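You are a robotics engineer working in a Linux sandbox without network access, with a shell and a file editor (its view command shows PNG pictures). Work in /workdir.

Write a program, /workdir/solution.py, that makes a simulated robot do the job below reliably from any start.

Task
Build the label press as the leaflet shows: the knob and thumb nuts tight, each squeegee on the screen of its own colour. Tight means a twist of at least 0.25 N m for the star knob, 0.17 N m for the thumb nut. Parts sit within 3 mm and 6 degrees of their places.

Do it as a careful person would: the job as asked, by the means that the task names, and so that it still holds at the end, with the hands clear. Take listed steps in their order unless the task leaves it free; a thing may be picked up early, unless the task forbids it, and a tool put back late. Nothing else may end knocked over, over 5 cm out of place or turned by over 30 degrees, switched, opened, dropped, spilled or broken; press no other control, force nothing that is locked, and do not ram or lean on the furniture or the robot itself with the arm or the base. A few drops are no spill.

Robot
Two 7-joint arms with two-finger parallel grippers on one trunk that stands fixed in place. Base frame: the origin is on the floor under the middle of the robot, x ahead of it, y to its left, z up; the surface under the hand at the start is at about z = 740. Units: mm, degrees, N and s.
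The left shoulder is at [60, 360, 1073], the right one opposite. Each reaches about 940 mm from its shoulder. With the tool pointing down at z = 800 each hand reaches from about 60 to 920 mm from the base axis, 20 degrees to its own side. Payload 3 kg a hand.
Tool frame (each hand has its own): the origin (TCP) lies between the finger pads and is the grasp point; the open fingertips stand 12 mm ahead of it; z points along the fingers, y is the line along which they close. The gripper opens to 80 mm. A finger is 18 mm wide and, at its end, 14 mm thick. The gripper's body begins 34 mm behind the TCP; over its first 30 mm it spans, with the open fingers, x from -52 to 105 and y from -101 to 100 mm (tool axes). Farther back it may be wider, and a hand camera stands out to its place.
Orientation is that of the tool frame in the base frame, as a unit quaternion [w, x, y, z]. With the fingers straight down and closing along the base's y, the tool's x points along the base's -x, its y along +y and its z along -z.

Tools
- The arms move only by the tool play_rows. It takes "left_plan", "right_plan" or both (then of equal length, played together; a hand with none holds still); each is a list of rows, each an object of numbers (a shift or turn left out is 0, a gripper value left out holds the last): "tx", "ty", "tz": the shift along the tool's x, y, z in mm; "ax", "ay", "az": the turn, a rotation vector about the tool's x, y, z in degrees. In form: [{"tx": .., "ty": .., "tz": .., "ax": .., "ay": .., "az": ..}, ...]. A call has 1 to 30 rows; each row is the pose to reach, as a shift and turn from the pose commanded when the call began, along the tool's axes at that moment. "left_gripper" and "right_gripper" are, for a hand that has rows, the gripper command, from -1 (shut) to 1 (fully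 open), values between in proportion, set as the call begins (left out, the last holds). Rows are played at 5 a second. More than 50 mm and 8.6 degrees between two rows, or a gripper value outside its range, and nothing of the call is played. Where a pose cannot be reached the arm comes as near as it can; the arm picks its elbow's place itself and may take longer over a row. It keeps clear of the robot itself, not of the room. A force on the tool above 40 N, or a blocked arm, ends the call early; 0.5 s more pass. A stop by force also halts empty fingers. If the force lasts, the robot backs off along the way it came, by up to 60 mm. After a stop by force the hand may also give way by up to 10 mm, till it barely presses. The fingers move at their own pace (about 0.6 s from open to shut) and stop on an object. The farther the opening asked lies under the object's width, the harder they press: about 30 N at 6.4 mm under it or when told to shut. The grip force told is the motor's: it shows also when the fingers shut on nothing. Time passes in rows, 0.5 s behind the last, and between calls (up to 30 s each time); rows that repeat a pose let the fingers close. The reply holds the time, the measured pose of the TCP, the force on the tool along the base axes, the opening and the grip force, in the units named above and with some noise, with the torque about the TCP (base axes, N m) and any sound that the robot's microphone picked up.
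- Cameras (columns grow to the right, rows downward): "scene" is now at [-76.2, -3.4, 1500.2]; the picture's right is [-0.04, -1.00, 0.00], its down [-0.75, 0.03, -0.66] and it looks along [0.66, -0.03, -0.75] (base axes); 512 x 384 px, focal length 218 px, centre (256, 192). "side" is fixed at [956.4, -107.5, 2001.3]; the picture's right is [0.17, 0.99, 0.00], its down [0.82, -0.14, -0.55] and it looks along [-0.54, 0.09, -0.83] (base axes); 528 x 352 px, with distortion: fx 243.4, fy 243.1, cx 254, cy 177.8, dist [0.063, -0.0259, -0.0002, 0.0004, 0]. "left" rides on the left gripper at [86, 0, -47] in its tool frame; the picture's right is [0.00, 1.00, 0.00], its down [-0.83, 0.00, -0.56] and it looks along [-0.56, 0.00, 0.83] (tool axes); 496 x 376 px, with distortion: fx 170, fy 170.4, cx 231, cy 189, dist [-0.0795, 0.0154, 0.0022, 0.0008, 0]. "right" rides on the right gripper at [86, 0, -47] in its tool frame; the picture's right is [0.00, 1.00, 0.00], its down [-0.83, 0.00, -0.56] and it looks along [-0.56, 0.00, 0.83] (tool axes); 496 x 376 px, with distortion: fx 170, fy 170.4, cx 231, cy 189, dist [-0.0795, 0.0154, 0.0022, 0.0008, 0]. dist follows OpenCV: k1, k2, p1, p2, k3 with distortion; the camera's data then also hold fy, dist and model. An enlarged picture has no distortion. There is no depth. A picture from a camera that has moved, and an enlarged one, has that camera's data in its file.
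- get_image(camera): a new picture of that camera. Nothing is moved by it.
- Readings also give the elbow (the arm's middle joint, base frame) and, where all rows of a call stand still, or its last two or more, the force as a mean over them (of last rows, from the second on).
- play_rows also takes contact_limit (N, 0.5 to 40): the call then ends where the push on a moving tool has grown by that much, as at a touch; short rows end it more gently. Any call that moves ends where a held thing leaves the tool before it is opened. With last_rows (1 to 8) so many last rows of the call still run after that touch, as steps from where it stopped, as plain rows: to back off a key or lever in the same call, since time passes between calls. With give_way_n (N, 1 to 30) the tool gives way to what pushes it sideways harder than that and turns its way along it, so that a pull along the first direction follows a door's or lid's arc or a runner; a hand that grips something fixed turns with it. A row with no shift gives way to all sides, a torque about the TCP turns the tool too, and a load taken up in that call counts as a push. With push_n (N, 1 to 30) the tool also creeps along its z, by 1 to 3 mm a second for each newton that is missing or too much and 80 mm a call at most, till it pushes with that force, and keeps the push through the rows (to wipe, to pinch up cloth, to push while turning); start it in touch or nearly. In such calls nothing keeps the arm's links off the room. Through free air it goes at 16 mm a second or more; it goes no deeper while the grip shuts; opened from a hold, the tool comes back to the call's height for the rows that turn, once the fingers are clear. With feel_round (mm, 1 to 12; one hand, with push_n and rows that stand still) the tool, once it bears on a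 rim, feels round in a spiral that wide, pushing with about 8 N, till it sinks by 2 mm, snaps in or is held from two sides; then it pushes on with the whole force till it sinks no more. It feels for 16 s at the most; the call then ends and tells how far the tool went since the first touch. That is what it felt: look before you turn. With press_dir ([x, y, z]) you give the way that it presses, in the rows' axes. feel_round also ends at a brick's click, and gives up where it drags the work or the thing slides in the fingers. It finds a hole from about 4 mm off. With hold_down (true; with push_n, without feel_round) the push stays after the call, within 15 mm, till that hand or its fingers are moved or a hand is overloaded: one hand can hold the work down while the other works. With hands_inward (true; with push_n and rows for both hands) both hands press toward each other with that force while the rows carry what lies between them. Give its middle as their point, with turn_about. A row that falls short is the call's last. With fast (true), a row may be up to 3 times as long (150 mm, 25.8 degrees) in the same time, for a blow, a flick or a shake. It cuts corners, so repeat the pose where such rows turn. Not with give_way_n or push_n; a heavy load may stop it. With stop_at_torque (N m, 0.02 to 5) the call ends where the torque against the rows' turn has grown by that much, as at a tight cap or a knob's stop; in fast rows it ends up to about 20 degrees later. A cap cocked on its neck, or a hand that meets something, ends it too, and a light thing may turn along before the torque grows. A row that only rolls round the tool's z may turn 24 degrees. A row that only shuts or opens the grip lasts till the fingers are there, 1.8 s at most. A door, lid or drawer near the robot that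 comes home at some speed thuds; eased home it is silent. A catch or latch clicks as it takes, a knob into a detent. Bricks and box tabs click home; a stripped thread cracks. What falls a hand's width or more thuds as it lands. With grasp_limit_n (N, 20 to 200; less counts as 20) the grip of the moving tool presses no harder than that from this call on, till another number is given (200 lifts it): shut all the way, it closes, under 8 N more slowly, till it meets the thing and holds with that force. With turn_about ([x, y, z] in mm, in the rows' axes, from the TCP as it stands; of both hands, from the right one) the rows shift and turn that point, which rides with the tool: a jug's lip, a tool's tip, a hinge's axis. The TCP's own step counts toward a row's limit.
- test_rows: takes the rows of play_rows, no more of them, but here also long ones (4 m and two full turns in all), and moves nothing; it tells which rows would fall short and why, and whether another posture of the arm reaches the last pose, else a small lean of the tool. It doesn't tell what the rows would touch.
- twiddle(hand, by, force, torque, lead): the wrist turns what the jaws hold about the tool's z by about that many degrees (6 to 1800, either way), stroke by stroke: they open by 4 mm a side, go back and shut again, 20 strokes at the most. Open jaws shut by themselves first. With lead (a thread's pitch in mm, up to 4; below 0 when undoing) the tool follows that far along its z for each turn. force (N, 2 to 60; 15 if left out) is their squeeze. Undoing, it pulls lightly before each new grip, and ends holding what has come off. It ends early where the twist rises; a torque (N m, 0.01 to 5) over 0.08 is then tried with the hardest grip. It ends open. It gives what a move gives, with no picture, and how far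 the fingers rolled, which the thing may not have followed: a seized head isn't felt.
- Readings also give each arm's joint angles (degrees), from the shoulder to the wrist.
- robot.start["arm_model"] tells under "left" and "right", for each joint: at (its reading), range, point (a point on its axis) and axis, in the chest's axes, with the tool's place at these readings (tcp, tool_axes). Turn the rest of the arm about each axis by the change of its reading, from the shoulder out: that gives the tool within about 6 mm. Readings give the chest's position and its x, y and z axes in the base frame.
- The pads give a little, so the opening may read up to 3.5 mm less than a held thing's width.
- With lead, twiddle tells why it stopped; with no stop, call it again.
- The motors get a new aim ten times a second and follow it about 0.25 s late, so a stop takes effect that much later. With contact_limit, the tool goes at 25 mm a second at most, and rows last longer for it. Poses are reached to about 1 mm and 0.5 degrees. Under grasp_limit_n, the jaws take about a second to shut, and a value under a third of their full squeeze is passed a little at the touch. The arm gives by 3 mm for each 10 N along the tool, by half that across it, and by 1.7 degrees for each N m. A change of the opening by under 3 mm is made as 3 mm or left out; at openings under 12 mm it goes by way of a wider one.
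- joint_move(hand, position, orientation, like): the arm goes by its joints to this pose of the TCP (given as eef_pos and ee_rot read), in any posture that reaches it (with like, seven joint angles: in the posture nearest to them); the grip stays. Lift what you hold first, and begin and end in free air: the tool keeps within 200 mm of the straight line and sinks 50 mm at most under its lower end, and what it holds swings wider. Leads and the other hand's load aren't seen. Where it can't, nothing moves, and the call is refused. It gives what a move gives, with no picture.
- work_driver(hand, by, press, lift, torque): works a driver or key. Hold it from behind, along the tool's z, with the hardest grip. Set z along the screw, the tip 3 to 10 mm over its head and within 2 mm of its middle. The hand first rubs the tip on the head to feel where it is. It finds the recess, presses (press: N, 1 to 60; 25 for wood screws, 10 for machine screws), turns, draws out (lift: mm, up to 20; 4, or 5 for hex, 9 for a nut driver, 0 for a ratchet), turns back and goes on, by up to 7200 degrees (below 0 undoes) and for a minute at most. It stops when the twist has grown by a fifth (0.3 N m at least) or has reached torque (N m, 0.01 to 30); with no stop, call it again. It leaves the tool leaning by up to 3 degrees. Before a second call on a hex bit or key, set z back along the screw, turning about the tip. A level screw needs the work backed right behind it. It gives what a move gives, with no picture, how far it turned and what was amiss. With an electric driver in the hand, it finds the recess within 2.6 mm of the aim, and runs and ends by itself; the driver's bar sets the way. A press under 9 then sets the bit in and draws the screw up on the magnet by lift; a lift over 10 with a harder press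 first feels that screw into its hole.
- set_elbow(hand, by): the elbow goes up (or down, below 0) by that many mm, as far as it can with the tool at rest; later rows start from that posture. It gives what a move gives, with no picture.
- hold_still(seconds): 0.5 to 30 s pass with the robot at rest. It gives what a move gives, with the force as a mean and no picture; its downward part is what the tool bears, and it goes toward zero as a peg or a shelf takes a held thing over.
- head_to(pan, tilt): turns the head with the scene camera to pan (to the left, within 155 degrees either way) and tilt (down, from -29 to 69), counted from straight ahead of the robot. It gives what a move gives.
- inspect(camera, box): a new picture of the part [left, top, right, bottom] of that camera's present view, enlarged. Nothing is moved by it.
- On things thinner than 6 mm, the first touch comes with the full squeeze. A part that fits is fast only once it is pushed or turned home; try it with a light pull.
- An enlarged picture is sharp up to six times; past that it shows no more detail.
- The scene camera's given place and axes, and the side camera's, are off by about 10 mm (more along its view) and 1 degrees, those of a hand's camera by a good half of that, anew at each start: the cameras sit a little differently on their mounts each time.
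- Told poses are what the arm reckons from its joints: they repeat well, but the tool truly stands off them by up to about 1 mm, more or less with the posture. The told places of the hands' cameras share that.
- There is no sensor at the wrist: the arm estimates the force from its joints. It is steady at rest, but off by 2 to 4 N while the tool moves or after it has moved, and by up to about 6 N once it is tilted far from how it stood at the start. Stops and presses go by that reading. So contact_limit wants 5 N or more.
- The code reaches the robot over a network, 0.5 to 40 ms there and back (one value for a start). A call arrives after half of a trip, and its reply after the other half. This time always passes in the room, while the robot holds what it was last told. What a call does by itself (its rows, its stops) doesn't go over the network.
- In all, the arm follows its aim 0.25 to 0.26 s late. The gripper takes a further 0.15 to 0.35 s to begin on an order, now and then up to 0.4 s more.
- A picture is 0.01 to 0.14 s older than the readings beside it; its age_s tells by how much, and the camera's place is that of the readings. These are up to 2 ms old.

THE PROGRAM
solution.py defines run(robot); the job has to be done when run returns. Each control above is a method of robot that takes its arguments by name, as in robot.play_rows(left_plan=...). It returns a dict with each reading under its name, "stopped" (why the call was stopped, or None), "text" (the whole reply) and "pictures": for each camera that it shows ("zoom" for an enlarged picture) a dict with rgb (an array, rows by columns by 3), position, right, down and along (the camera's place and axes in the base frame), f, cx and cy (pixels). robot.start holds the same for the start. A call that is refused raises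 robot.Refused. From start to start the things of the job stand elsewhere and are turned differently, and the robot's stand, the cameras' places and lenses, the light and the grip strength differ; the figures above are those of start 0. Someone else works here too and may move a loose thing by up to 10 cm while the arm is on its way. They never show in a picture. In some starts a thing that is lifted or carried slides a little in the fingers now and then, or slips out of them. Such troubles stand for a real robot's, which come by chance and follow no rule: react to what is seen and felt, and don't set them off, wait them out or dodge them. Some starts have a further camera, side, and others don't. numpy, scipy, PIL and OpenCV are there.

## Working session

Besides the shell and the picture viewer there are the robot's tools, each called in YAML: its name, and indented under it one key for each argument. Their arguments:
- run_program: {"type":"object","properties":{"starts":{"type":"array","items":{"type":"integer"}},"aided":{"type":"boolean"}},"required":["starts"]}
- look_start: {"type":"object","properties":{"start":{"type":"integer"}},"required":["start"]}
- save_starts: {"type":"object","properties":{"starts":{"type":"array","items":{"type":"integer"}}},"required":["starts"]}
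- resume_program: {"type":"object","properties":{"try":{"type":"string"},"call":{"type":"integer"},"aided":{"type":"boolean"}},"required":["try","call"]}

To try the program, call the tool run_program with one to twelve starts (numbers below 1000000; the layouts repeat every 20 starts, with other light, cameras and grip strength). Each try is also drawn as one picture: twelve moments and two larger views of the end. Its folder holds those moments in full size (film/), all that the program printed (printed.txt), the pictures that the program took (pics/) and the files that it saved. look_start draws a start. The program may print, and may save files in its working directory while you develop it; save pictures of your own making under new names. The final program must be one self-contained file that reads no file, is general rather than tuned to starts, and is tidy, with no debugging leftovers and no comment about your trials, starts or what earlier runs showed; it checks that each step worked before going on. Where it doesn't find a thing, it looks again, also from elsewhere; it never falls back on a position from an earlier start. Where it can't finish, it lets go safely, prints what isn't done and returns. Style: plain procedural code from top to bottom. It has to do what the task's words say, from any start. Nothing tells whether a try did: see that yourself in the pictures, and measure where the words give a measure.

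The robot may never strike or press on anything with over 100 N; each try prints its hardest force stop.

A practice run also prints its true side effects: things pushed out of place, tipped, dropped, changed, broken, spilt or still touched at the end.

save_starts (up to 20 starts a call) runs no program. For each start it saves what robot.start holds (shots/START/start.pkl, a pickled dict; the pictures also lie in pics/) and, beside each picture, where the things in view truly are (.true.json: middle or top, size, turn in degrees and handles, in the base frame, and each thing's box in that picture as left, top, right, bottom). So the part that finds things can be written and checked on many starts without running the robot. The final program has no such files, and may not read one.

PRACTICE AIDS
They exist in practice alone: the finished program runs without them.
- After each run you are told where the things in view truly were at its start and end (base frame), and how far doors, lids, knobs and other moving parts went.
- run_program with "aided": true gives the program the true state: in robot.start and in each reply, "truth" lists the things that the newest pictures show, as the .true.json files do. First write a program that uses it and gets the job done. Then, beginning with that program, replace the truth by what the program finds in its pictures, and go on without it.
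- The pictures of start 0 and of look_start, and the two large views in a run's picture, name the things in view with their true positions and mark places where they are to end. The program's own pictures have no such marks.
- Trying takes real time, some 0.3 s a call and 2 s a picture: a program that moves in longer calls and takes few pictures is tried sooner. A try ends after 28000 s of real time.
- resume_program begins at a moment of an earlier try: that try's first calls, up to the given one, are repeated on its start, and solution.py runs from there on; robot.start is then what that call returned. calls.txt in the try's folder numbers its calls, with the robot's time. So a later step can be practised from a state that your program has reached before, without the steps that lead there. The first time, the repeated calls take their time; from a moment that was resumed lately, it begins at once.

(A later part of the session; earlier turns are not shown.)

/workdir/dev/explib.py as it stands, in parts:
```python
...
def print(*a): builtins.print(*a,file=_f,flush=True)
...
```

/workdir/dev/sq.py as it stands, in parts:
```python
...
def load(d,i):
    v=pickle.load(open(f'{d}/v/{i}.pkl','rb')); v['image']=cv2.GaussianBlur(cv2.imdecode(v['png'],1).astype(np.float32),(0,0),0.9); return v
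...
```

run_program:
  starts: [100,101,102,103,104,105,106,107,108,109,110,111]

```text
start 100: the program ran to its end; ended at 1855 s after 1015 calls; force stops 0; side effects: none; picture: runs/031_start100/film.png
truly, at the start (base frame, mm): press base middle [660.0, -7.0, 793.0], turned -72.0 degrees; label platen middle [737.0, -408.0, 771.0], turned -85.0 degrees; spacer tube middle [648.0, -425.0, 764.0], turned -85.0 degrees; brass ring middle [544.0, -213.0, 754.0], turned -85.0 degrees; white collar middle [550.0, -283.0, 753.0], turned -85.0 degrees; cross hub middle [677.0, -267.0, 764.0], turned -85.0 degrees; lock pin middle [568.0, -432.0, 774.0], turned -85.0 degrees; black label screen middle [693.0, 423.0, 762.0], turned -84.0 degrees; black label squeegee middle [674.0, 206.0, 769.0], turned 6.0 degrees; red label screen middle [706.0, 306.0, 762.0], turned -84.0 degrees; red label squeegee middle [753.0, 215.0, 769.0], turned 6.0 degrees; yellow label screen middle [528.0, 405.0, 762.0], turned -84.0 degrees; yellow label squeegee middle [515.0, 188.0, 769.0], turned 6.0 degrees; blue label screen middle [541.0, 288.0, 762.0], turned -84.0 degrees; blue label squeegee middle [594.0, 197.0, 769.0], turned 6.0 degrees; star knob middle [552.0, -358.0, 759.0], turned -85.0 degrees
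truly, at the end (base frame, mm): press base middle [525.0, -23.0, 793.0], turned -81.0 degrees; label platen middle [453.0, -34.0, 775.0], turned -81.0 degrees; spacer tube middle [575.0, -16.0, 768.0], turned -45.0 degrees; brass ring middle [574.0, -16.0, 788.0], turned -81.0 degrees; white collar middle [575.0, -15.0, 827.0], turned -77.0 degrees; cross hub middle [575.0, -15.0, 808.0], turned -81.0 degrees; lock pin middle [545.0, -56.0, 796.0], turned -77.0 degrees; black label screen middle [480.0, -30.0, 814.0], turned -81.0 degrees; black label squeegee middle [415.0, -40.0, 835.0], turned -81.0 degrees; red label screen middle [589.0, -110.0, 814.0], turned 9.0 degrees; red label squeegee middle [600.0, -176.0, 835.0], turned 9.0 degrees; yellow label screen middle [669.0, -1.0, 814.0], turned 99.0 degrees; yellow label squeegee middle [735.0, 9.0, 835.0], turned 99.0 degrees; blue label screen middle [561.0, 79.0, 814.0], turned -171.0 degrees; blue label squeegee middle [550.0, 144.0, 835.0], turned 9.0 degrees; star knob middle [574.0, -16.0, 841.0], turned -134.0 degrees
The label press is built.

start 101: the program ran to its end; ended at 2033 s after 1159 calls; force stops 0; side effects: none; picture: runs/031_start101/film.png
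truly, at the start (base frame, mm): press base middle [674.0, -4.0, 793.0], turned -75.0 degrees; label platen middle [718.0, -407.0, 771.0], turned -90.0 degrees; spacer tube middle [627.0, -416.0, 764.0], turned -90.0 degrees; brass ring middle [544.0, -195.0, 754.0], turned -90.0 degrees; white collar middle [544.0, -265.0, 753.0], turned -90.0 degrees; cross hub middle [672.0, -261.0, 764.0], turned -90.0 degrees; lock pin middle [547.0, -415.0, 774.0], turned -90.0 degrees; black label screen middle [695.0, 423.0, 762.0], turned -91.0 degrees; black label squeegee middle [648.0, 210.0, 769.0], turned -1.0 degrees; red label screen middle [693.0, 305.0, 762.0], turned -91.0 degrees; red label squeegee middle [728.0, 209.0, 769.0], turned -1.0 degrees; yellow label screen middle [529.0, 426.0, 762.0], turned -91.0 degrees; yellow label squeegee middle [488.0, 213.0, 769.0], turned -1.0 degrees; blue label screen middle [527.0, 308.0, 762.0], turned -91.0 degrees; blue label squeegee middle [568.0, 211.0, 769.0], turned -1.0 degrees; star knob middle [538.0, -340.0, 759.0], turned -90.0 degrees
truly, at the end (base frame, mm): press base middle [528.0, -8.0, 793.0], turned -84.0 degrees; label platen middle [454.0, -16.0, 775.0], turned -84.0 degrees; spacer tube middle [577.0, -3.0, 768.0], turned -62.0 degrees; brass ring middle [578.0, -3.0, 788.0], turned -116.0 degrees; white collar middle [578.0, -3.0, 827.0], turned -47.0 degrees; cross hub middle [578.0, -3.0, 808.0], turned -85.0 degrees; lock pin middle [546.0, -41.0, 796.0], turned -85.0 degrees; black label screen middle [482.0, -12.0, 814.0], turned -84.0 degrees; black label squeegee middle [417.0, -17.0, 835.0], turned -84.0 degrees; red label screen middle [587.0, -98.0, 814.0], turned 6.0 degrees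; red label squeegee middle [593.0, -164.0, 835.0], turned 6.0 degrees; yellow label screen middle [674.0, 5.0, 814.0], turned 93.0 degrees; yellow label squeegee middle [739.0, 10.0, 835.0], turned -87.0 degrees; blue label screen middle [569.0, 93.0, 814.0], turned -174.0 degrees; blue label squeegee middle [562.0, 159.0, 835.0], turned 6.0 degrees; star knob middle [577.0, -3.0, 841.0], turned -134.0 degrees
ring: the ring is not where it was
The label press is built.

start 102: the program ran to its end; ended at 2133 s after 1216 calls; force stops 0; side effects: none; picture: runs/031_start102/film.png
truly, at the start (base frame, mm): press base middle [657.0, -10.0, 793.0], turned -99.0 degrees; label platen middle [715.0, -402.0, 771.0], turned -95.0 degrees; spacer tube middle [624.0, -404.0, 764.0], turned -95.0 degrees; brass ring middle [559.0, -178.0, 754.0], turned -95.0 degrees; white collar middle [553.0, -248.0, 753.0], turned -95.0 degrees; cross hub middle [681.0, -254.0, 764.0], turned -95.0 degrees; lock pin middle [545.0, -397.0, 774.0], turned -95.0 degrees; black label screen middle [696.0, 451.0, 762.0], turned -83.0 degrees; black label squeegee middle [679.0, 233.0, 769.0], turned 7.0 degrees; red label screen middle [710.0, 334.0, 762.0], turned -83.0 degrees; red label squeegee middle [758.0, 243.0, 769.0], turned 7.0 degrees; yellow label screen middle [531.0, 431.0, 762.0], turned -83.0 degrees; yellow label squeegee middle [520.0, 214.0, 769.0], turned 7.0 degrees; blue label screen middle [545.0, 314.0, 762.0], turned -83.0 degrees; blue label squeegee middle [599.0, 224.0, 769.0], turned 7.0 degrees; star knob middle [541.0, -322.0, 759.0], turned -95.0 degrees
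truly, at the end (base frame, mm): press base middle [528.0, -19.0, 793.0], turned -88.0 degrees; label platen middle [454.0, -21.0, 775.0], turned -88.0 degrees; spacer tube middle [577.0, -17.0, 768.0], turned -65.0 degrees; brass ring middle [578.0, -17.0, 788.0], turned -96.0 degrees; white collar middle [578.0, -18.0, 827.0], turned -62.0 degrees; cross hub middle [578.0, -18.0, 808.0], turned -88.0 degrees; lock pin middle [544.0, -54.0, 796.0], turned -64.0 degrees; black label screen middle [483.0, -21.0, 814.0], turned -88.0 degrees; black label squeegee middle [417.0, -23.0, 835.0], turned -88.0 degrees; red label screen middle [581.0, -113.0, 814.0], turned 2.0 degrees; red label squeegee middle [583.0, -180.0, 835.0], turned 1.0 degrees; yellow label screen middle [674.0, -15.0, 814.0], turned 92.0 degrees; yellow label squeegee middle [740.0, -12.0, 835.0], turned 92.0 degrees; blue label screen middle [576.0, 78.0, 814.0], turned -178.0 degrees; blue label squeegee middle [573.0, 144.0, 835.0], turned 2.0 degrees; star knob middle [577.0, -18.0, 841.0], turned -138.0 degrees
black nut: something is in the way at the black nut
The label press is built.

start 103: the program ran to its end; ended at 2398 s after 1368 calls; force stops 0; side effects: none; picture: runs/031_start103/film.png
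truly, at the start (base frame, mm): press base middle [604.0, 9.0, 793.0], turned -83.0 degrees; label platen middle [730.0, -422.0, 771.0], turned -92.0 degrees; spacer tube middle [640.0, -429.0, 764.0], turned -92.0 degrees; brass ring middle [562.0, -206.0, 754.0], turned -92.0 degrees; white collar middle [560.0, -276.0, 753.0], turned -92.0 degrees; cross hub middle [688.0, -276.0, 764.0], turned -92.0 degrees; lock pin middle [560.0, -427.0, 774.0], turned -92.0 degrees; black label screen middle [724.0, 450.0, 762.0], turned -90.0 degrees; black label squeegee middle [680.0, 236.0, 769.0], turned 0.0 degrees; red label screen middle [723.0, 332.0, 762.0], turned -90.0 degrees; red label squeegee middle [760.0, 235.0, 769.0], turned 0.0 degrees; yellow label screen middle [558.0, 451.0, 762.0], turned -90.0 degrees; yellow label squeegee middle [520.0, 237.0, 769.0], turned 0.0 degrees; blue label screen middle [557.0, 333.0, 762.0], turned -90.0 degrees; blue label squeegee middle [600.0, 236.0, 769.0], turned 0.0 degrees; star knob middle [552.0, -351.0, 759.0], turned -92.0 degrees
truly, at the end (base frame, mm): press base middle [532.0, -3.0, 793.0], turned -80.0 degrees; label platen middle [459.0, -15.0, 775.0], turned 99.0 degrees; spacer tube middle [582.0, 5.0, 768.0], turned -53.0 degrees; brass ring middle [581.0, 5.0, 788.0], turned -82.0 degrees; white collar middle [581.0, 5.0, 827.0], turned -52.0 degrees; cross hub middle [581.0, 5.0, 808.0], turned -81.0 degrees; lock pin middle [552.0, -36.0, 796.0], turned -53.0 degrees; black label screen middle [487.0, -11.0, 814.0], turned -81.0 degrees; black label squeegee middle [422.0, -21.0, 835.0], turned -81.0 degrees; red label screen middle [597.0, -90.0, 814.0], turned 9.0 degrees; red label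 squeegee middle [606.0, -155.0, 835.0], turned 9.0 degrees; yellow label screen middle [675.0, 21.0, 814.0], turned 99.0 degrees; yellow label squeegee middle [741.0, 31.0, 835.0], turned 99.0 degrees; blue label screen middle [566.0, 99.0, 814.0], turned -171.0 degrees; blue label squeegee middle [554.0, 164.0, 835.0], turned 9.0 degrees; star knob middle [581.0, 5.0, 841.0], turned -130.0 degrees
platen: the right hand was stopped in row 8 (right hand): the held thing left the tool; the commanded pose is now the measured one
platen: the right hand was stopped in row 3 (right hand): the held thing left the tool; the commanded pose is now the measured one
The label press is built.

start 104: the program ran to its end; ended at 1976 s after 1126 calls; force stops 0; side effects: none; picture: runs/031_start104/film.png
truly, at the start (base frame, mm): press base middle [633.0, -28.0, 793.0], turned -110.0 degrees; label platen middle [717.0, -451.0, 771.0], turned -94.0 degrees; spacer tube middle [626.0, -455.0, 764.0], turned -94.0 degrees; brass ring middle [556.0, -230.0, 754.0], turned -94.0 degrees; white collar middle [551.0, -300.0, 753.0], turned -94.0 degrees; cross hub middle [679.0, -303.0, 764.0], turned -94.0 degrees; lock pin middle [547.0, -450.0, 774.0], turned -94.0 degrees; black label screen middle [696.0, 450.0, 762.0], turned -88.0 degrees; black label squeegee middle [662.0, 234.0, 769.0], turned 2.0 degrees; red label screen middle [701.0, 332.0, 762.0], turned -88.0 degrees; red label squeegee middle [742.0, 237.0, 769.0], turned 2.0 degrees; yellow label screen middle [530.0, 443.0, 762.0], turned -88.0 degrees; yellow label squeegee middle [502.0, 228.0, 769.0], turned 2.0 degrees; blue label screen middle [535.0, 325.0, 762.0], turned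 -88.0 degrees; blue label squeegee middle [582.0, 231.0, 769.0], turned 2.0 degrees; star knob middle [542.0, -374.0, 759.0], turned -94.0 degrees
truly, at the end (base frame, mm): press base middle [527.0, 2.0, 793.0], turned -91.0 degrees; label platen middle [454.0, 3.0, 775.0], turned 0.0 degrees; spacer tube middle [577.0, 2.0, 768.0], turned -63.0 degrees; brass ring middle [577.0, 2.0, 788.0], turned -99.0 degrees; white collar middle [577.0, 2.0, 827.0], turned -64.0 degrees; cross hub middle [577.0, 2.0, 808.0], turned -91.0 degrees; lock pin middle [541.0, -33.0, 796.0], turned -64.0 degrees; black label screen middle [481.0, 3.0, 814.0], turned -91.0 degrees; black label squeegee middle [416.0, 4.0, 835.0], turned -91.0 degrees; red label screen middle [576.0, -94.0, 814.0], turned -1.0 degrees; red label squeegee middle [575.0, -160.0, 835.0], turned -1.0 degrees; yellow label screen middle [673.0, 0.0, 814.0], turned 89.0 degrees; yellow label squeegee middle [739.0, 0.0, 835.0], turned -90.0 degrees; blue label screen middle [579.0, 98.0, 814.0], turned 180.0 degrees; blue label squeegee middle [579.0, 163.0, 835.0], turned -1.0 degrees; star knob middle [577.0, 2.0, 841.0], turned -82.0 degrees
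The label press is built.

start 105: the program ran to its end; ended at 1848 s after 1035 calls; force stops 0; side effects: none; picture: runs/031_start105/film.png
truly, at the start (base frame, mm): press base middle [586.0, -14.0, 793.0], turned -70.0 degrees; label platen middle [728.0, -453.0, 771.0], turned -93.0 degrees; spacer tube middle [638.0, -458.0, 764.0], turned -93.0 degrees; brass ring middle [564.0, -234.0, 754.0], turned -93.0 degrees; white collar middle [561.0, -304.0, 753.0], turned -93.0 degrees; cross hub middle [689.0, -306.0, 764.0], turned -93.0 degrees; lock pin middle [558.0, -454.0, 774.0], turned -93.0 degrees; black label screen middle [711.0, 427.0, 762.0], turned -89.0 degrees; black label squeegee middle [673.0, 212.0, 769.0], turned 1.0 degrees; red label screen middle [714.0, 309.0, 762.0], turned -89.0 degrees; red label squeegee middle [753.0, 214.0, 769.0], turned 1.0 degrees; yellow label screen middle [545.0, 424.0, 762.0], turned -89.0 degrees; yellow label squeegee middle [513.0, 209.0, 769.0], turned 1.0 degrees; blue label screen middle [548.0, 306.0, 762.0], turned -89.0 degrees; blue label squeegee middle [593.0, 211.0, 769.0], turned 1.0 degrees; star knob middle [552.0, -379.0, 759.0], turned -93.0 degrees
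truly, at the end (base frame, mm): press base middle [530.0, -5.0, 793.0], turned -80.0 degrees; label platen middle [458.0, -18.0, 775.0], turned -80.0 degrees; spacer tube middle [580.0, 4.0, 768.0], turned -33.0 degrees; brass ring middle [579.0, 5.0, 788.0], turned -87.0 degrees; white collar middle [580.0, 4.0, 827.0], turned -52.0 degrees; cross hub middle [580.0, 4.0, 808.0], turned -80.0 degrees; lock pin middle [551.0, -37.0, 796.0], turned -47.0 degrees; black label screen middle [486.0, -12.0, 814.0], turned -81.0 degrees; black label squeegee middle [421.0, -22.0, 835.0], turned -81.0 degrees; red label screen middle [596.0, -90.0, 814.0], turned 9.0 degrees; red label squeegee middle [607.0, -155.0, 835.0], turned 10.0 degrees; yellow label screen middle [674.0, 20.0, 814.0], turned 100.0 degrees; yellow label squeegee middle [740.0, 32.0, 835.0], turned 100.0 degrees; blue label screen middle [564.0, 98.0, 814.0], turned -170.0 degrees; blue label squeegee middle [552.0, 162.0, 835.0], turned 10.0 degrees; star knob middle [580.0, 4.0, 841.0], turned -124.0 degrees
The label press is built.

start 106: the program ran to its end; ended at 2401 s after 1325 calls; force stops 0; side effects: none; picture: runs/031_start106/film.png
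truly, at the start (base frame, mm): press base middle [621.0, 47.0, 793.0], turned -72.0 degrees; label platen middle [721.0, -434.0, 771.0], turned -89.0 degrees; spacer tube middle [632.0, -446.0, 764.0], turned -89.0 degrees; brass ring middle [541.0, -229.0, 754.0], turned -89.0 degrees; white collar middle [543.0, -299.0, 753.0], turned -89.0 degrees; cross hub middle [671.0, -290.0, 764.0], turned -89.0 degrees; lock pin middle [552.0, -448.0, 774.0], turned -89.0 degrees; black label screen middle [706.0, 449.0, 762.0], turned -94.0 degrees; black label squeegee middle [648.0, 239.0, 769.0], turned -4.0 degrees; red label screen middle [698.0, 331.0, 762.0], turned -94.0 degrees; red label squeegee middle [728.0, 233.0, 769.0], turned -4.0 degrees; yellow label screen middle [540.0, 461.0, 762.0], turned -94.0 degrees; yellow label squeegee middle [489.0, 250.0, 769.0], turned -4.0 degrees; blue label screen middle [532.0, 343.0, 762.0], turned -94.0 degrees; blue label squeegee middle [569.0, 244.0, 769.0], turned -4.0 degrees; star knob middle [540.0, -374.0, 759.0], turned -89.0 degrees
truly, at the end (base frame, mm): press base middle [527.0, 0.0, 793.0], turned -73.0 degrees; label platen middle [457.0, -21.0, 775.0], turned -73.0 degrees; spacer tube middle [575.0, 16.0, 768.0], turned -40.0 degrees; brass ring middle [575.0, 15.0, 788.0], turned -46.0 degrees; white collar middle [575.0, 16.0, 827.0], turned -41.0 degrees; cross hub middle [575.0, 16.0, 808.0], turned -74.0 degrees; lock pin middle [551.0, -29.0, 796.0], turned -71.0 degrees; black label screen middle [482.0, -11.0, 814.0], turned -74.0 degrees; black label squeegee middle [418.0, -29.0, 835.0], turned -74.0 degrees; red label screen middle [602.0, -76.0, 814.0], turned 16.0 degrees;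 red label squeegee middle [621.0, -140.0, 835.0], turned 17.0 degrees; yellow label screen middle [668.0, 42.0, 814.0], turned 106.0 degrees; yellow label squeegee middle [731.0, 60.0, 835.0], turned 106.0 degrees; blue label screen middle [549.0, 107.0, 814.0], turned -164.0 degrees; blue label squeegee middle [530.0, 170.0, 835.0], turned 16.0 degrees; star knob middle [575.0, 15.0, 841.0], turned -120.0 degrees
ring: the right hand was stopped in row 4 (right hand): the held thing left the tool; the commanded pose is now the measured one
red screen: the red screen is not where it was
black nut: the right hand was stopped in row 1 (right hand): the held thing left the tool; the commanded pose is now the measured one
The label press is built.

start 107: the program ran to its end; ended at 2299 s after 1309 calls; force stops 0; side effects: none; picture: runs/031_start107/film.png
truly, at the start (base frame, mm): press base middle [663.0, 3.0, 793.0], turned -74.0 degrees; label platen middle [737.0, -408.0, 771.0], turned -88.0 degrees; spacer tube middle [648.0, -422.0, 764.0], turned -88.0 degrees; brass ring middle [554.0, -205.0, 754.0], turned -88.0 degrees; white collar middle [557.0, -275.0, 753.0], turned -88.0 degrees; cross hub middle [685.0, -265.0, 764.0], turned -88.0 degrees; lock pin middle [568.0, -425.0, 774.0], turned -88.0 degrees; black label screen middle [704.0, 429.0, 762.0], turned -92.0 degrees; black label squeegee middle [651.0, 217.0, 769.0], turned -2.0 degrees; red label screen middle [699.0, 311.0, 762.0], turned -92.0 degrees; red label squeegee middle [731.0, 213.0, 769.0], turned -2.0 degrees; yellow label screen middle [538.0, 436.0, 762.0], turned -92.0 degrees; yellow label squeegee middle [492.0, 223.0, 769.0], turned -2.0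 degrees; blue label screen middle [533.0, 318.0, 762.0], turned -92.0 degrees; blue label squeegee middle [572.0, 220.0, 769.0], turned -2.0 degrees; star knob middle [555.0, -350.0, 759.0], turned -88.0 degrees
truly, at the end (base frame, mm): press base middle [527.0, -4.0, 793.0], turned -84.0 degrees; label platen middle [453.0, -11.0, 775.0], turned -84.0 degrees; spacer tube middle [576.0, 1.0, 768.0], turned -51.0 degrees; brass ring middle [576.0, 1.0, 788.0], turned -54.0 degrees; white collar middle [577.0, 1.0, 827.0], turned -83.0 degrees; cross hub middle [577.0, 1.0, 808.0], turned 5.0 degrees; lock pin middle [545.0, -37.0, 796.0], turned -52.0 degrees; black label screen middle [482.0, -7.0, 814.0], turned -85.0 degrees; black label squeegee middle [416.0, -13.0, 835.0], turned -85.0 degrees; red label screen middle [586.0, -94.0, 814.0], turned 5.0 degrees; red label squeegee middle [593.0, -159.0, 835.0], turned 6.0 degrees; yellow label screen middle [673.0, 10.0, 814.0], turned 95.0 degrees; yellow label squeegee middle [738.0, 15.0, 835.0], turned -85.0 degrees; blue label screen middle [569.0, 97.0, 814.0], turned -175.0 degrees; blue label squeegee middle [562.0, 163.0, 835.0], turned 5.0 degrees; star knob middle [577.0, 1.0, 841.0], turned -141.0 degrees
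ring: the right hand was stopped in row 4 (right hand): the held thing left the tool; the commanded pose is now the measured one
hub: the right hand was stopped in row 4 (right hand): the held thing left the tool; the commanded pose is now the measured one
black screen: the left hand was stopped in row 4 (left hand): the held thing left the tool; the commanded pose is now the measured one
blue screen: the left hand was stopped in row 4 (left hand): the held thing left the tool; the commanded pose is now the measured one
The label press is built.

start 108: the program ran to its end; ended at 2078 s after 1196 calls; force stops 0; side effects: none; picture: runs/031_start108/film.png
truly, at the start (base frame, mm): press base middle [657.0, -36.0, 793.0], turned -115.0 degrees; label platen middle [740.0, -426.0, 771.0], turned -89.0 degrees; spacer tube middle [650.0, -438.0, 764.0], turned -89.0 degrees; brass ring middle [560.0, -221.0, 754.0], turned -89.0 degrees; white collar middle [562.0, -290.0, 753.0], turned -89.0 degrees; cross hub middle [690.0, -282.0, 764.0], turned -89.0 degrees; lock pin middle [570.0, -440.0, 774.0], turned -89.0 degrees; black label screen middle [686.0, 419.0, 762.0], turned -85.0 degrees; black label squeegee middle [662.0, 202.0, 769.0], turned 5.0 degrees; red label screen middle [697.0, 302.0, 762.0], turned -85.0 degrees; red label squeegee middle [742.0, 209.0, 769.0], turned 5.0 degrees; yellow label screen middle [521.0, 404.0, 762.0], turned -85.0 degrees; yellow label squeegee middle [503.0, 188.0, 769.0], turned 5.0 degrees; blue label screen middle [531.0, 287.0, 762.0], turned -85.0 degrees; blue label squeegee middle [583.0, 195.0, 769.0], turned 5.0 degrees; star knob middle [559.0, -366.0, 759.0], turned -89.0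 degrees
truly, at the end (base frame, mm): press base middle [528.0, -17.0, 793.0], turned -96.0 degrees; label platen middle [455.0, -9.0, 775.0], turned -6.0 degrees; spacer tube middle [578.0, -22.0, 768.0], turned -63.0 degrees; brass ring middle [577.0, -21.0, 788.0], turned -82.0 degrees; white collar middle [578.0, -22.0, 827.0], turned -104.0 degrees; cross hub middle [578.0, -22.0, 808.0], turned -96.0 degrees; lock pin middle [539.0, -54.0, 796.0], turned -64.0 degrees; black label screen middle [484.0, -10.0, 814.0], turned -97.0 degrees; black label squeegee middle [418.0, -1.0, 835.0], turned -98.0 degrees; red label screen middle [568.0, -118.0, 814.0], turned -6.0 degrees; red label squeegee middle [561.0, -183.0, 835.0], turned -6.0 degrees; yellow label screen middle [673.0, -32.0, 814.0], turned 84.0 degrees; yellow label squeegee middle [739.0, -39.0, 835.0], turned -96.0 degrees; blue label screen middle [588.0, 73.0, 814.0], turned 174.0 degrees; blue label squeegee middle [596.0, 138.0, 835.0], turned -6.0 degrees; star knob middle [578.0, -22.0, 841.0], turned -86.0 degrees
ring: the right hand was stopped in row 5 (right hand): the held thing left the tool; the commanded pose is now the measured one
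The label press is built.

start 109: the program ran to its end; ended at 2013 s after 1136 calls; force stops 0; side effects: none; picture: runs/031_start109/film.png
truly, at the start (base frame, mm): press base middle [593.0, -15.0, 793.0], turned -103.0 degrees; label platen middle [720.0, -437.0, 771.0], turned -94.0 degrees; spacer tube middle [629.0, -441.0, 764.0], turned -94.0 degrees; brass ring middle [560.0, -216.0, 754.0], turned -94.0 degrees; white collar middle [555.0, -285.0, 753.0], turned -94.0 degrees; cross hub middle [683.0, -289.0, 764.0], turned -94.0 degrees; lock pin middle [550.0, -435.0, 774.0], turned -94.0 degrees; black label screen middle [717.0, 415.0, 762.0], turned -92.0 degrees; black label squeegee middle [667.0, 202.0, 769.0], turned -2.0 degrees; red label screen middle [713.0, 297.0, 762.0], turned -92.0 degrees; red label squeegee middle [747.0, 200.0, 769.0], turned -2.0 degrees; yellow label screen middle [551.0, 420.0, 762.0], turned -92.0 degrees; yellow label squeegee middle [507.0, 207.0, 769.0], turned -2.0 degrees; blue label screen middle [547.0, 302.0, 762.0], turned -92.0 degrees; blue label squeegee middle [587.0, 205.0, 769.0], turned -2.0 degrees; star knob middle [545.0, -360.0, 759.0], turned -94.0 degrees
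truly, at the end (base frame, mm): press base middle [527.0, -19.0, 793.0], turned -84.0 degrees; label platen middle [454.0, -27.0, 775.0], turned -84.0 degrees; spacer tube middle [577.0, -13.0, 768.0], turned -58.0 degrees; brass ring middle [577.0, -12.0, 788.0], turned -93.0 degrees; white collar middle [577.0, -13.0, 827.0], turned -58.0 degrees; cross hub middle [577.0, -13.0, 808.0], turned -84.0 degrees; lock pin middle [545.0, -52.0, 796.0], turned -58.0 degrees; black label screen middle [481.0, -23.0, 814.0], turned -84.0 degrees; black label squeegee middle [416.0, -28.0, 835.0], turned -85.0 degrees; red label screen middle [586.0, -108.0, 814.0], turned 5.0 degrees; red label squeegee middle [593.0, -174.0, 835.0], turned 5.0 degrees; yellow label screen middle [672.0, -3.0, 814.0], turned 96.0 degrees; yellow label squeegee middle [738.0, 3.0, 835.0], turned -84.0 degrees; blue label screen middle [566.0, 82.0, 814.0], turned -174.0 degrees; blue label squeegee middle [560.0, 147.0, 835.0], turned 6.0 degrees; star knob middle [577.0, -13.0, 841.0], turned -129.0 degrees
The label press is built.

start 110: the program ran to its end; ended at 1814 s after 1006 calls; force stops 0; side effects: none; picture: runs/031_start110/film.png
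truly, at the start (base frame, mm): press base middle [583.0, 9.0, 793.0], turned -84.0 degrees; label platen middle [716.0, -443.0, 771.0], turned -96.0 degrees; spacer tube middle [625.0, -443.0, 764.0], turned -96.0 degrees; brass ring middle [564.0, -216.0, 754.0], turned -96.0 degrees; white collar middle [556.0, -285.0, 753.0], turned -96.0 degrees; cross hub middle [684.0, -294.0, 764.0], turned -96.0 degrees; lock pin middle [546.0, -435.0, 774.0], turned -96.0 degrees; black label screen middle [682.0, 420.0, 762.0], turned -87.0 degrees; black label squeegee middle [652.0, 204.0, 769.0], turned 3.0 degrees; red label screen middle [689.0, 302.0, 762.0], turned -87.0 degrees; red label squeegee middle [732.0, 209.0, 769.0], turned 3.0 degrees; yellow label screen middle [516.0, 410.0, 762.0], turned -87.0 degrees; yellow label squeegee middle [492.0, 194.0, 769.0], turned 3.0 degrees; blue label screen middle [524.0, 292.0, 762.0], turned -87.0 degrees; blue label squeegee middle [572.0, 199.0, 769.0], turned 3.0 degrees; star knob middle [544.0, -359.0, 759.0], turned -96.0 degrees
truly, at the end (base frame, mm): press base middle [530.0, -18.0, 793.0], turned -77.0 degrees; label platen middle [458.0, -35.0, 775.0], turned -76.0 degrees; spacer tube middle [579.0, -6.0, 768.0], turned -53.0 degrees; brass ring middle [579.0, -7.0, 788.0], turned -84.0 degrees; white collar middle [579.0, -7.0, 827.0], turned -53.0 degrees; cross hub middle [578.0, -6.0, 808.0], turned -77.0 degrees; lock pin middle [552.0, -50.0, 796.0], turned -83.0 degrees; black label screen middle [486.0, -29.0, 814.0], turned -77.0 degrees; black label squeegee middle [421.0, -43.0, 835.0], turned -77.0 degrees; red label screen middle [601.0, -100.0, 814.0], turned 13.0 degrees; red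 label squeegee middle [615.0, -165.0, 835.0], turned 13.0 degrees; yellow label screen middle [671.0, 16.0, 814.0], turned 103.0 degrees; yellow label squeegee middle [736.0, 31.0, 835.0], turned 103.0 degrees; blue label screen middle [556.0, 87.0, 814.0], turned -167.0 degrees; blue label squeegee middle [540.0, 150.0, 835.0], turned 13.0 degrees; star knob middle [578.0, -6.0, 841.0], turned -136.0 degrees
The label press is built.

start 111: the program ran to its end; ended at 2031 s after 1144 calls; force stops 0; side effects: none; picture: runs/031_start111/film.png
truly, at the start (base frame, mm): press base middle [646.0, -4.0, 793.0], turned -113.0 degrees; label platen middle [735.0, -392.0, 771.0], turned -83.0 degrees; spacer tube middle [647.0, -413.0, 764.0], turned -83.0 degrees; brass ring middle [536.0, -205.0, 754.0], turned -83.0 degrees; white collar middle [544.0, -275.0, 753.0], turned -83.0 degrees; cross hub middle [671.0, -254.0, 764.0], turned -83.0 degrees; lock pin middle [567.0, -423.0, 774.0], turned -83.0 degrees; black label screen middle [713.0, 405.0, 762.0], turned -97.0 degrees; black label squeegee middle [646.0, 197.0, 769.0], turned -7.0 degrees; red label screen middle [700.0, 288.0, 762.0], turned -97.0 degrees; red label squeegee middle [725.0, 188.0, 769.0], turned -7.0 degrees; yellow label screen middle [548.0, 424.0, 762.0], turned -97.0 degrees; yellow label squeegee middle [487.0, 216.0, 769.0], turned -7.0 degrees; blue label screen middle [535.0, 307.0, 762.0], turned -97.0 degrees; blue label squeegee middle [566.0, 207.0, 769.0], turned -7.0 degrees; star knob middle [548.0, -350.0, 759.0], turned -83.0 degrees
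truly, at the end (base frame, mm): press base middle [527.0, -21.0, 793.0], turned -92.0 degrees; label platen middle [453.0, -19.0, 775.0], turned -91.0 degrees; spacer tube middle [578.0, -23.0, 768.0], turned -55.0 degrees; brass ring middle [578.0, -24.0, 788.0], turned -85.0 degrees; white collar middle [578.0, -23.0, 827.0], turned -85.0 degrees; cross hub middle [578.0, -23.0, 808.0], turned -92.0 degrees; lock pin middle [541.0, -57.0, 796.0], turned -55.0 degrees; black label screen middle [482.0, -19.0, 814.0], turned -92.0 degrees; black label squeegee middle [416.0, -16.0, 835.0], turned -92.0 degrees; red label screen middle [574.0, -118.0, 814.0], turned -2.0 degrees; red label squeegee middle [572.0, -185.0, 835.0], turned -2.0 degrees; yellow label screen middle [673.0, -27.0, 814.0], turned 88.0 degrees; yellow label squeegee middle [739.0, -29.0, 835.0], turned -92.0 degrees; blue label screen middle [580.0, 73.0, 814.0], turned 178.0 degrees; blue label squeegee middle [582.0, 138.0, 835.0], turned -2.0 degrees; star knob middle [577.0, -23.0, 841.0], turned -84.0 degrees
The label press is built.
```

```bash
cd /workdir; ls runs/031_start107 | tr '\n' ' '; ls runs/031_start107/film | tr '\n' ' '; ls runs/031_start107/pics | wc -l; ls runs/031_start107/pics | tail -4; cat runs/031_start107/printed.txt | cut -c1-100; python3 - <<'E'
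import json,glob
f=sorted(glob.glob('/workdir/shots/*/pics/*scene*.true.json'))[0]
d=json.load(open(f)); d=d if isinstance(d,list) else d.get('things',d)
for t in d:
    if any(k in t['name'] for k in ('platen','hub','red label sq')): print({k:v for k,v in t.items() if k!='box'})
E
```

```text
calls.txt film film.png pics printed.txt solution.py 00_0s.png 01_51s.png 02_136s.png 03_224s.png 04_363s.png 05_562s.png 06_772s.png 07_1042s.png 08_1283s.png 09_1579s.png 10_1941s.png 11_2299s.png 398
956_zoom.json
956_zoom.png
960_zoom.json
960_zoom.png
ring: the right hand was stopped in row 4 (right hand): the held thing left the tool; the commanded 
hub: the right hand was stopped in row 4 (right hand): the held thing left the tool; the commanded p
black screen: the left hand was stopped in row 4 (left hand): the held thing left the tool; the comm
blue screen: the left hand was stopped in row 4 (left hand): the held thing left the tool; the comma
The label press is built.
{'name': 'label platen', 'centre': [737.0, -408.0, 771.0], 'size': [56.0, 56.0, 44.0], 'yaw': -85.0, 'tilt': 0, 'foot_top_z': [749.0, 793.0]}
{'name': 'cross hub', 'centre': [677.0, -267.0, 764.0], 'size': [184.0, 184.0, 30.0], 'yaw': -85.0, 'tilt': 0, 'foot_top_z': [749.0, 779.0]}
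{'name': 'red label squeegee', 'centre': [753.0, 215.0, 769.0], 'size': [54.0, 14.0, 38.0], 'yaw': 6.0, 'tilt': 0, 'foot_top_z': [750.0, 788.0]}
```

```bash
cd /workdir; cat > dev/nuts.py <<'E'
import sys,glob,cv2,numpy as np
tiles=[]
for d in sorted(glob.glob(f'runs/{sys.argv[1]}_*')):
    C=[l.split() for l in open(d+'/calls.txt') if l[0].isdigit()]
    ids=[];n=0;cnt=[]
    for c in C:
        if c[3].startswith('twiddle'): n+=1
        elif c[3].startswith('inspect') and n: ids.append(int(c[0])); cnt.append(n); n=0
    print(d[-3:],cnt,end=' | ')
    for i in ids[-4:]:
        f=glob.glob(f'{d}/pics/{i:03d}_zoom.png'); im=cv2.resize(cv2.imread(f[0]),(192,146)) if f else np.zeros((146,192,3),np.uint8)
        cv2.putText(im,d[-3:],(2,14),0,.5,(255,255,255),1); tiles.append(im)
while len(tiles)%8: tiles.append(0*tiles[0])
cv2.imwrite('dev/m.png',np.vstack([np.hstack(tiles[i:i+8]) for i in range(0,len(tiles),8)]))
E
python3 dev/nuts.py 031
```

```text
100 [6, 1, 1, 2, 1] | 101 [5, 1, 1, 1, 1] | 102 [5, 1, 1, 1, 1] | 103 [5, 1, 5, 1, 1] | 104 [5, 1, 1, 1, 1] | 105 [5, 1, 1, 1, 2] | 106 [6, 1, 3, 2, 2] | 107 [5, 1, 1, 1, 1] | 108 [6, 1, 1, 1, 1] | 109 [5, 1, 1, 1, 1] | 110 [5, 1, 1, 1, 1] | 111 [5, 1, 1, 1, 1] | 
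```

View /workdir/dev/m.png

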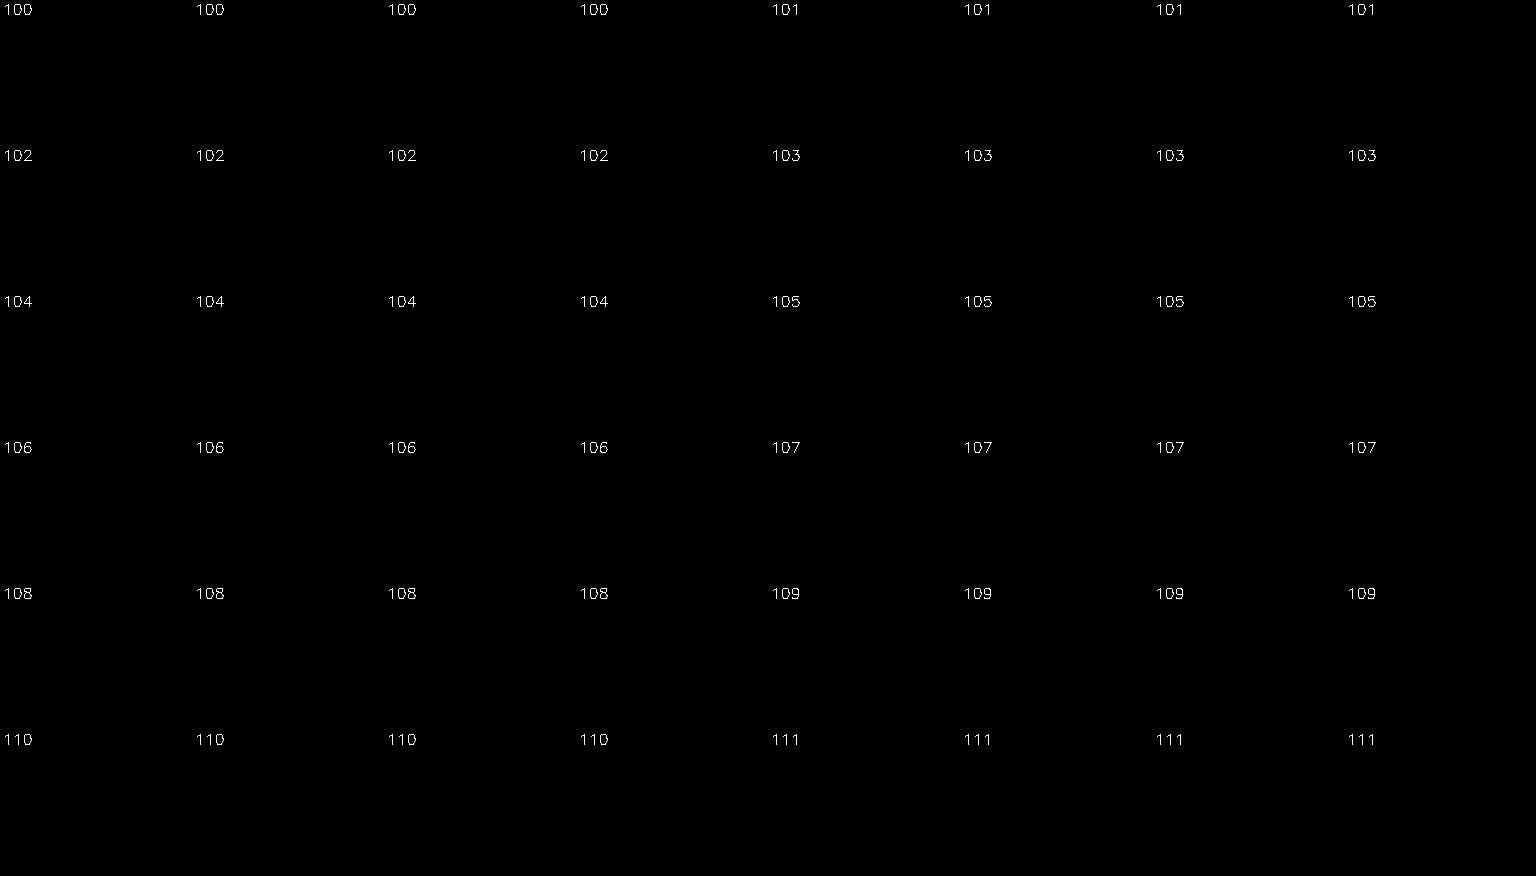

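```bash
cd /workdir; ls runs/031_start107/pics | grep png | sort -n | sed -n '1,8p;$p' | tr '\n' ' '; ls runs/031_start107/pics | grep -c zoom.png; grep -c inspect runs/031_start107/calls.txt; grep inspect runs/031_start107/calls.txt | sed -n '1,3p;$p'
python3 - <<'E'
s=open('/workdir/dev/nuts.py').read()
s=s.replace("ids=[];n=0;cnt=[]","ids=[];n=0;cnt=[];k=-1;F=sorted(glob.glob(d+'/pics/*_zoom.png'),key=lambda f:int(f.split('/')[-1].split('_')[0]))")
s=s.replace("        if c[3].startswith('twiddle')","        k+=c[3].startswith('inspect')\n        if c[3].startswith('twiddle')").replace("ids.append(int(c[0]))","ids.append(k)").replace("f=glob.glob(f'{d}/pics/{i:03d}_zoom.png')","f=F[i:i+1]")
open('/workdir/dev/nuts.py','w').write(s)
E
python3 dev/nuts.py 031 >/dev/null
```

```text
000_left.png 000_right.png 000_scene.png 000_side.png 005_zoom.png 008_zoom.png 012_zoom.png 016_zoom.png 1373_zoom.png 195
195
4 5.2 s inspect
7 9.7 s inspect
10 14.0 s inspect
1307 2295.3 s inspect
```

View /workdir/dev/m.png

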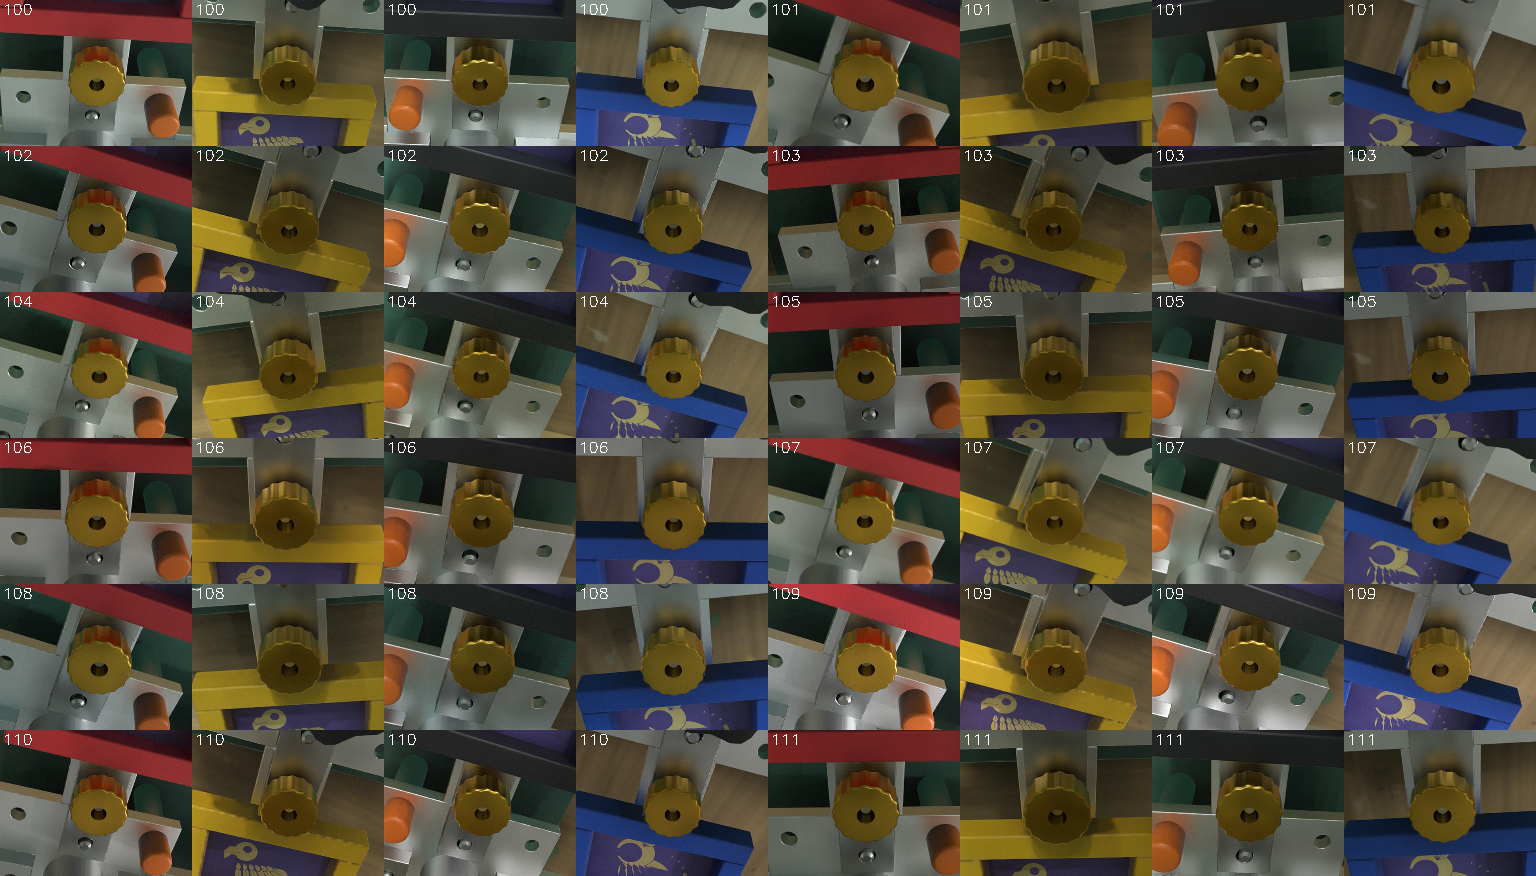

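```bash
cd /workdir; for r in 018 019 021 028 030 031; do echo "== $r ($(ls -d runs/${r}_* | wc -l) runs)"; for d in runs/${r}_*; do f=$d/log.txt; [ -f $f ] || f=$d/printed.txt; grep -hE "left the tool|slipped|not where it was" $f | grep -v "stopped play_rows" | sed -E 's/.*PRINT //; s/(red|yellow|black|blue) //g; s/:.*left the tool.*/ SLIP/; s/: the (\w+) is not where.*/ MOVED-\1/; s/:.*slipped/ SLIP/' | sort -u; done | sort | uniq -c | awk '{printf "%s %s×%s, ", $2,$3,$1}'; echo; done; grep -lE "squeegee: .*(left the tool|slipped|squeegee is not)" runs/0{18,19,21}_*/log.txt
```

```text
== 018 (12 runs)
[127|226] TROUBLE×1, [412|744] TROUBLE×1, [571|967] TROUBLE×1, [60|126] drag×1, [60|128] drag×1, [60|130] drag×1, [83|162] drag×1, 
== 019 (12 runs)
base SLIP×1, knob SLIP×3, nut SLIP×1, 
== 021 (4 runs)
nut SLIP×2, 
== 028 (12 runs)
collar MOVED-collar×1, nut MOVED-nut×2, ring SLIP×1, spacer MOVED-spacer×1, squeegee MOVED-screen×1, 
== 030 (12 runs)
collar MOVED-collar×1, nut SLIP×1, platen MOVED-platen×1, ring SLIP×1, screen MOVED-screen×1, screen SLIP×1, spacer SLIP×1, 
== 031 (12 runs)
hub SLIP×1, nut SLIP×1, platen SLIP×1, ring MOVED-ring×1, ring SLIP×3, screen MOVED-screen×1, screen SLIP×1, 
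```

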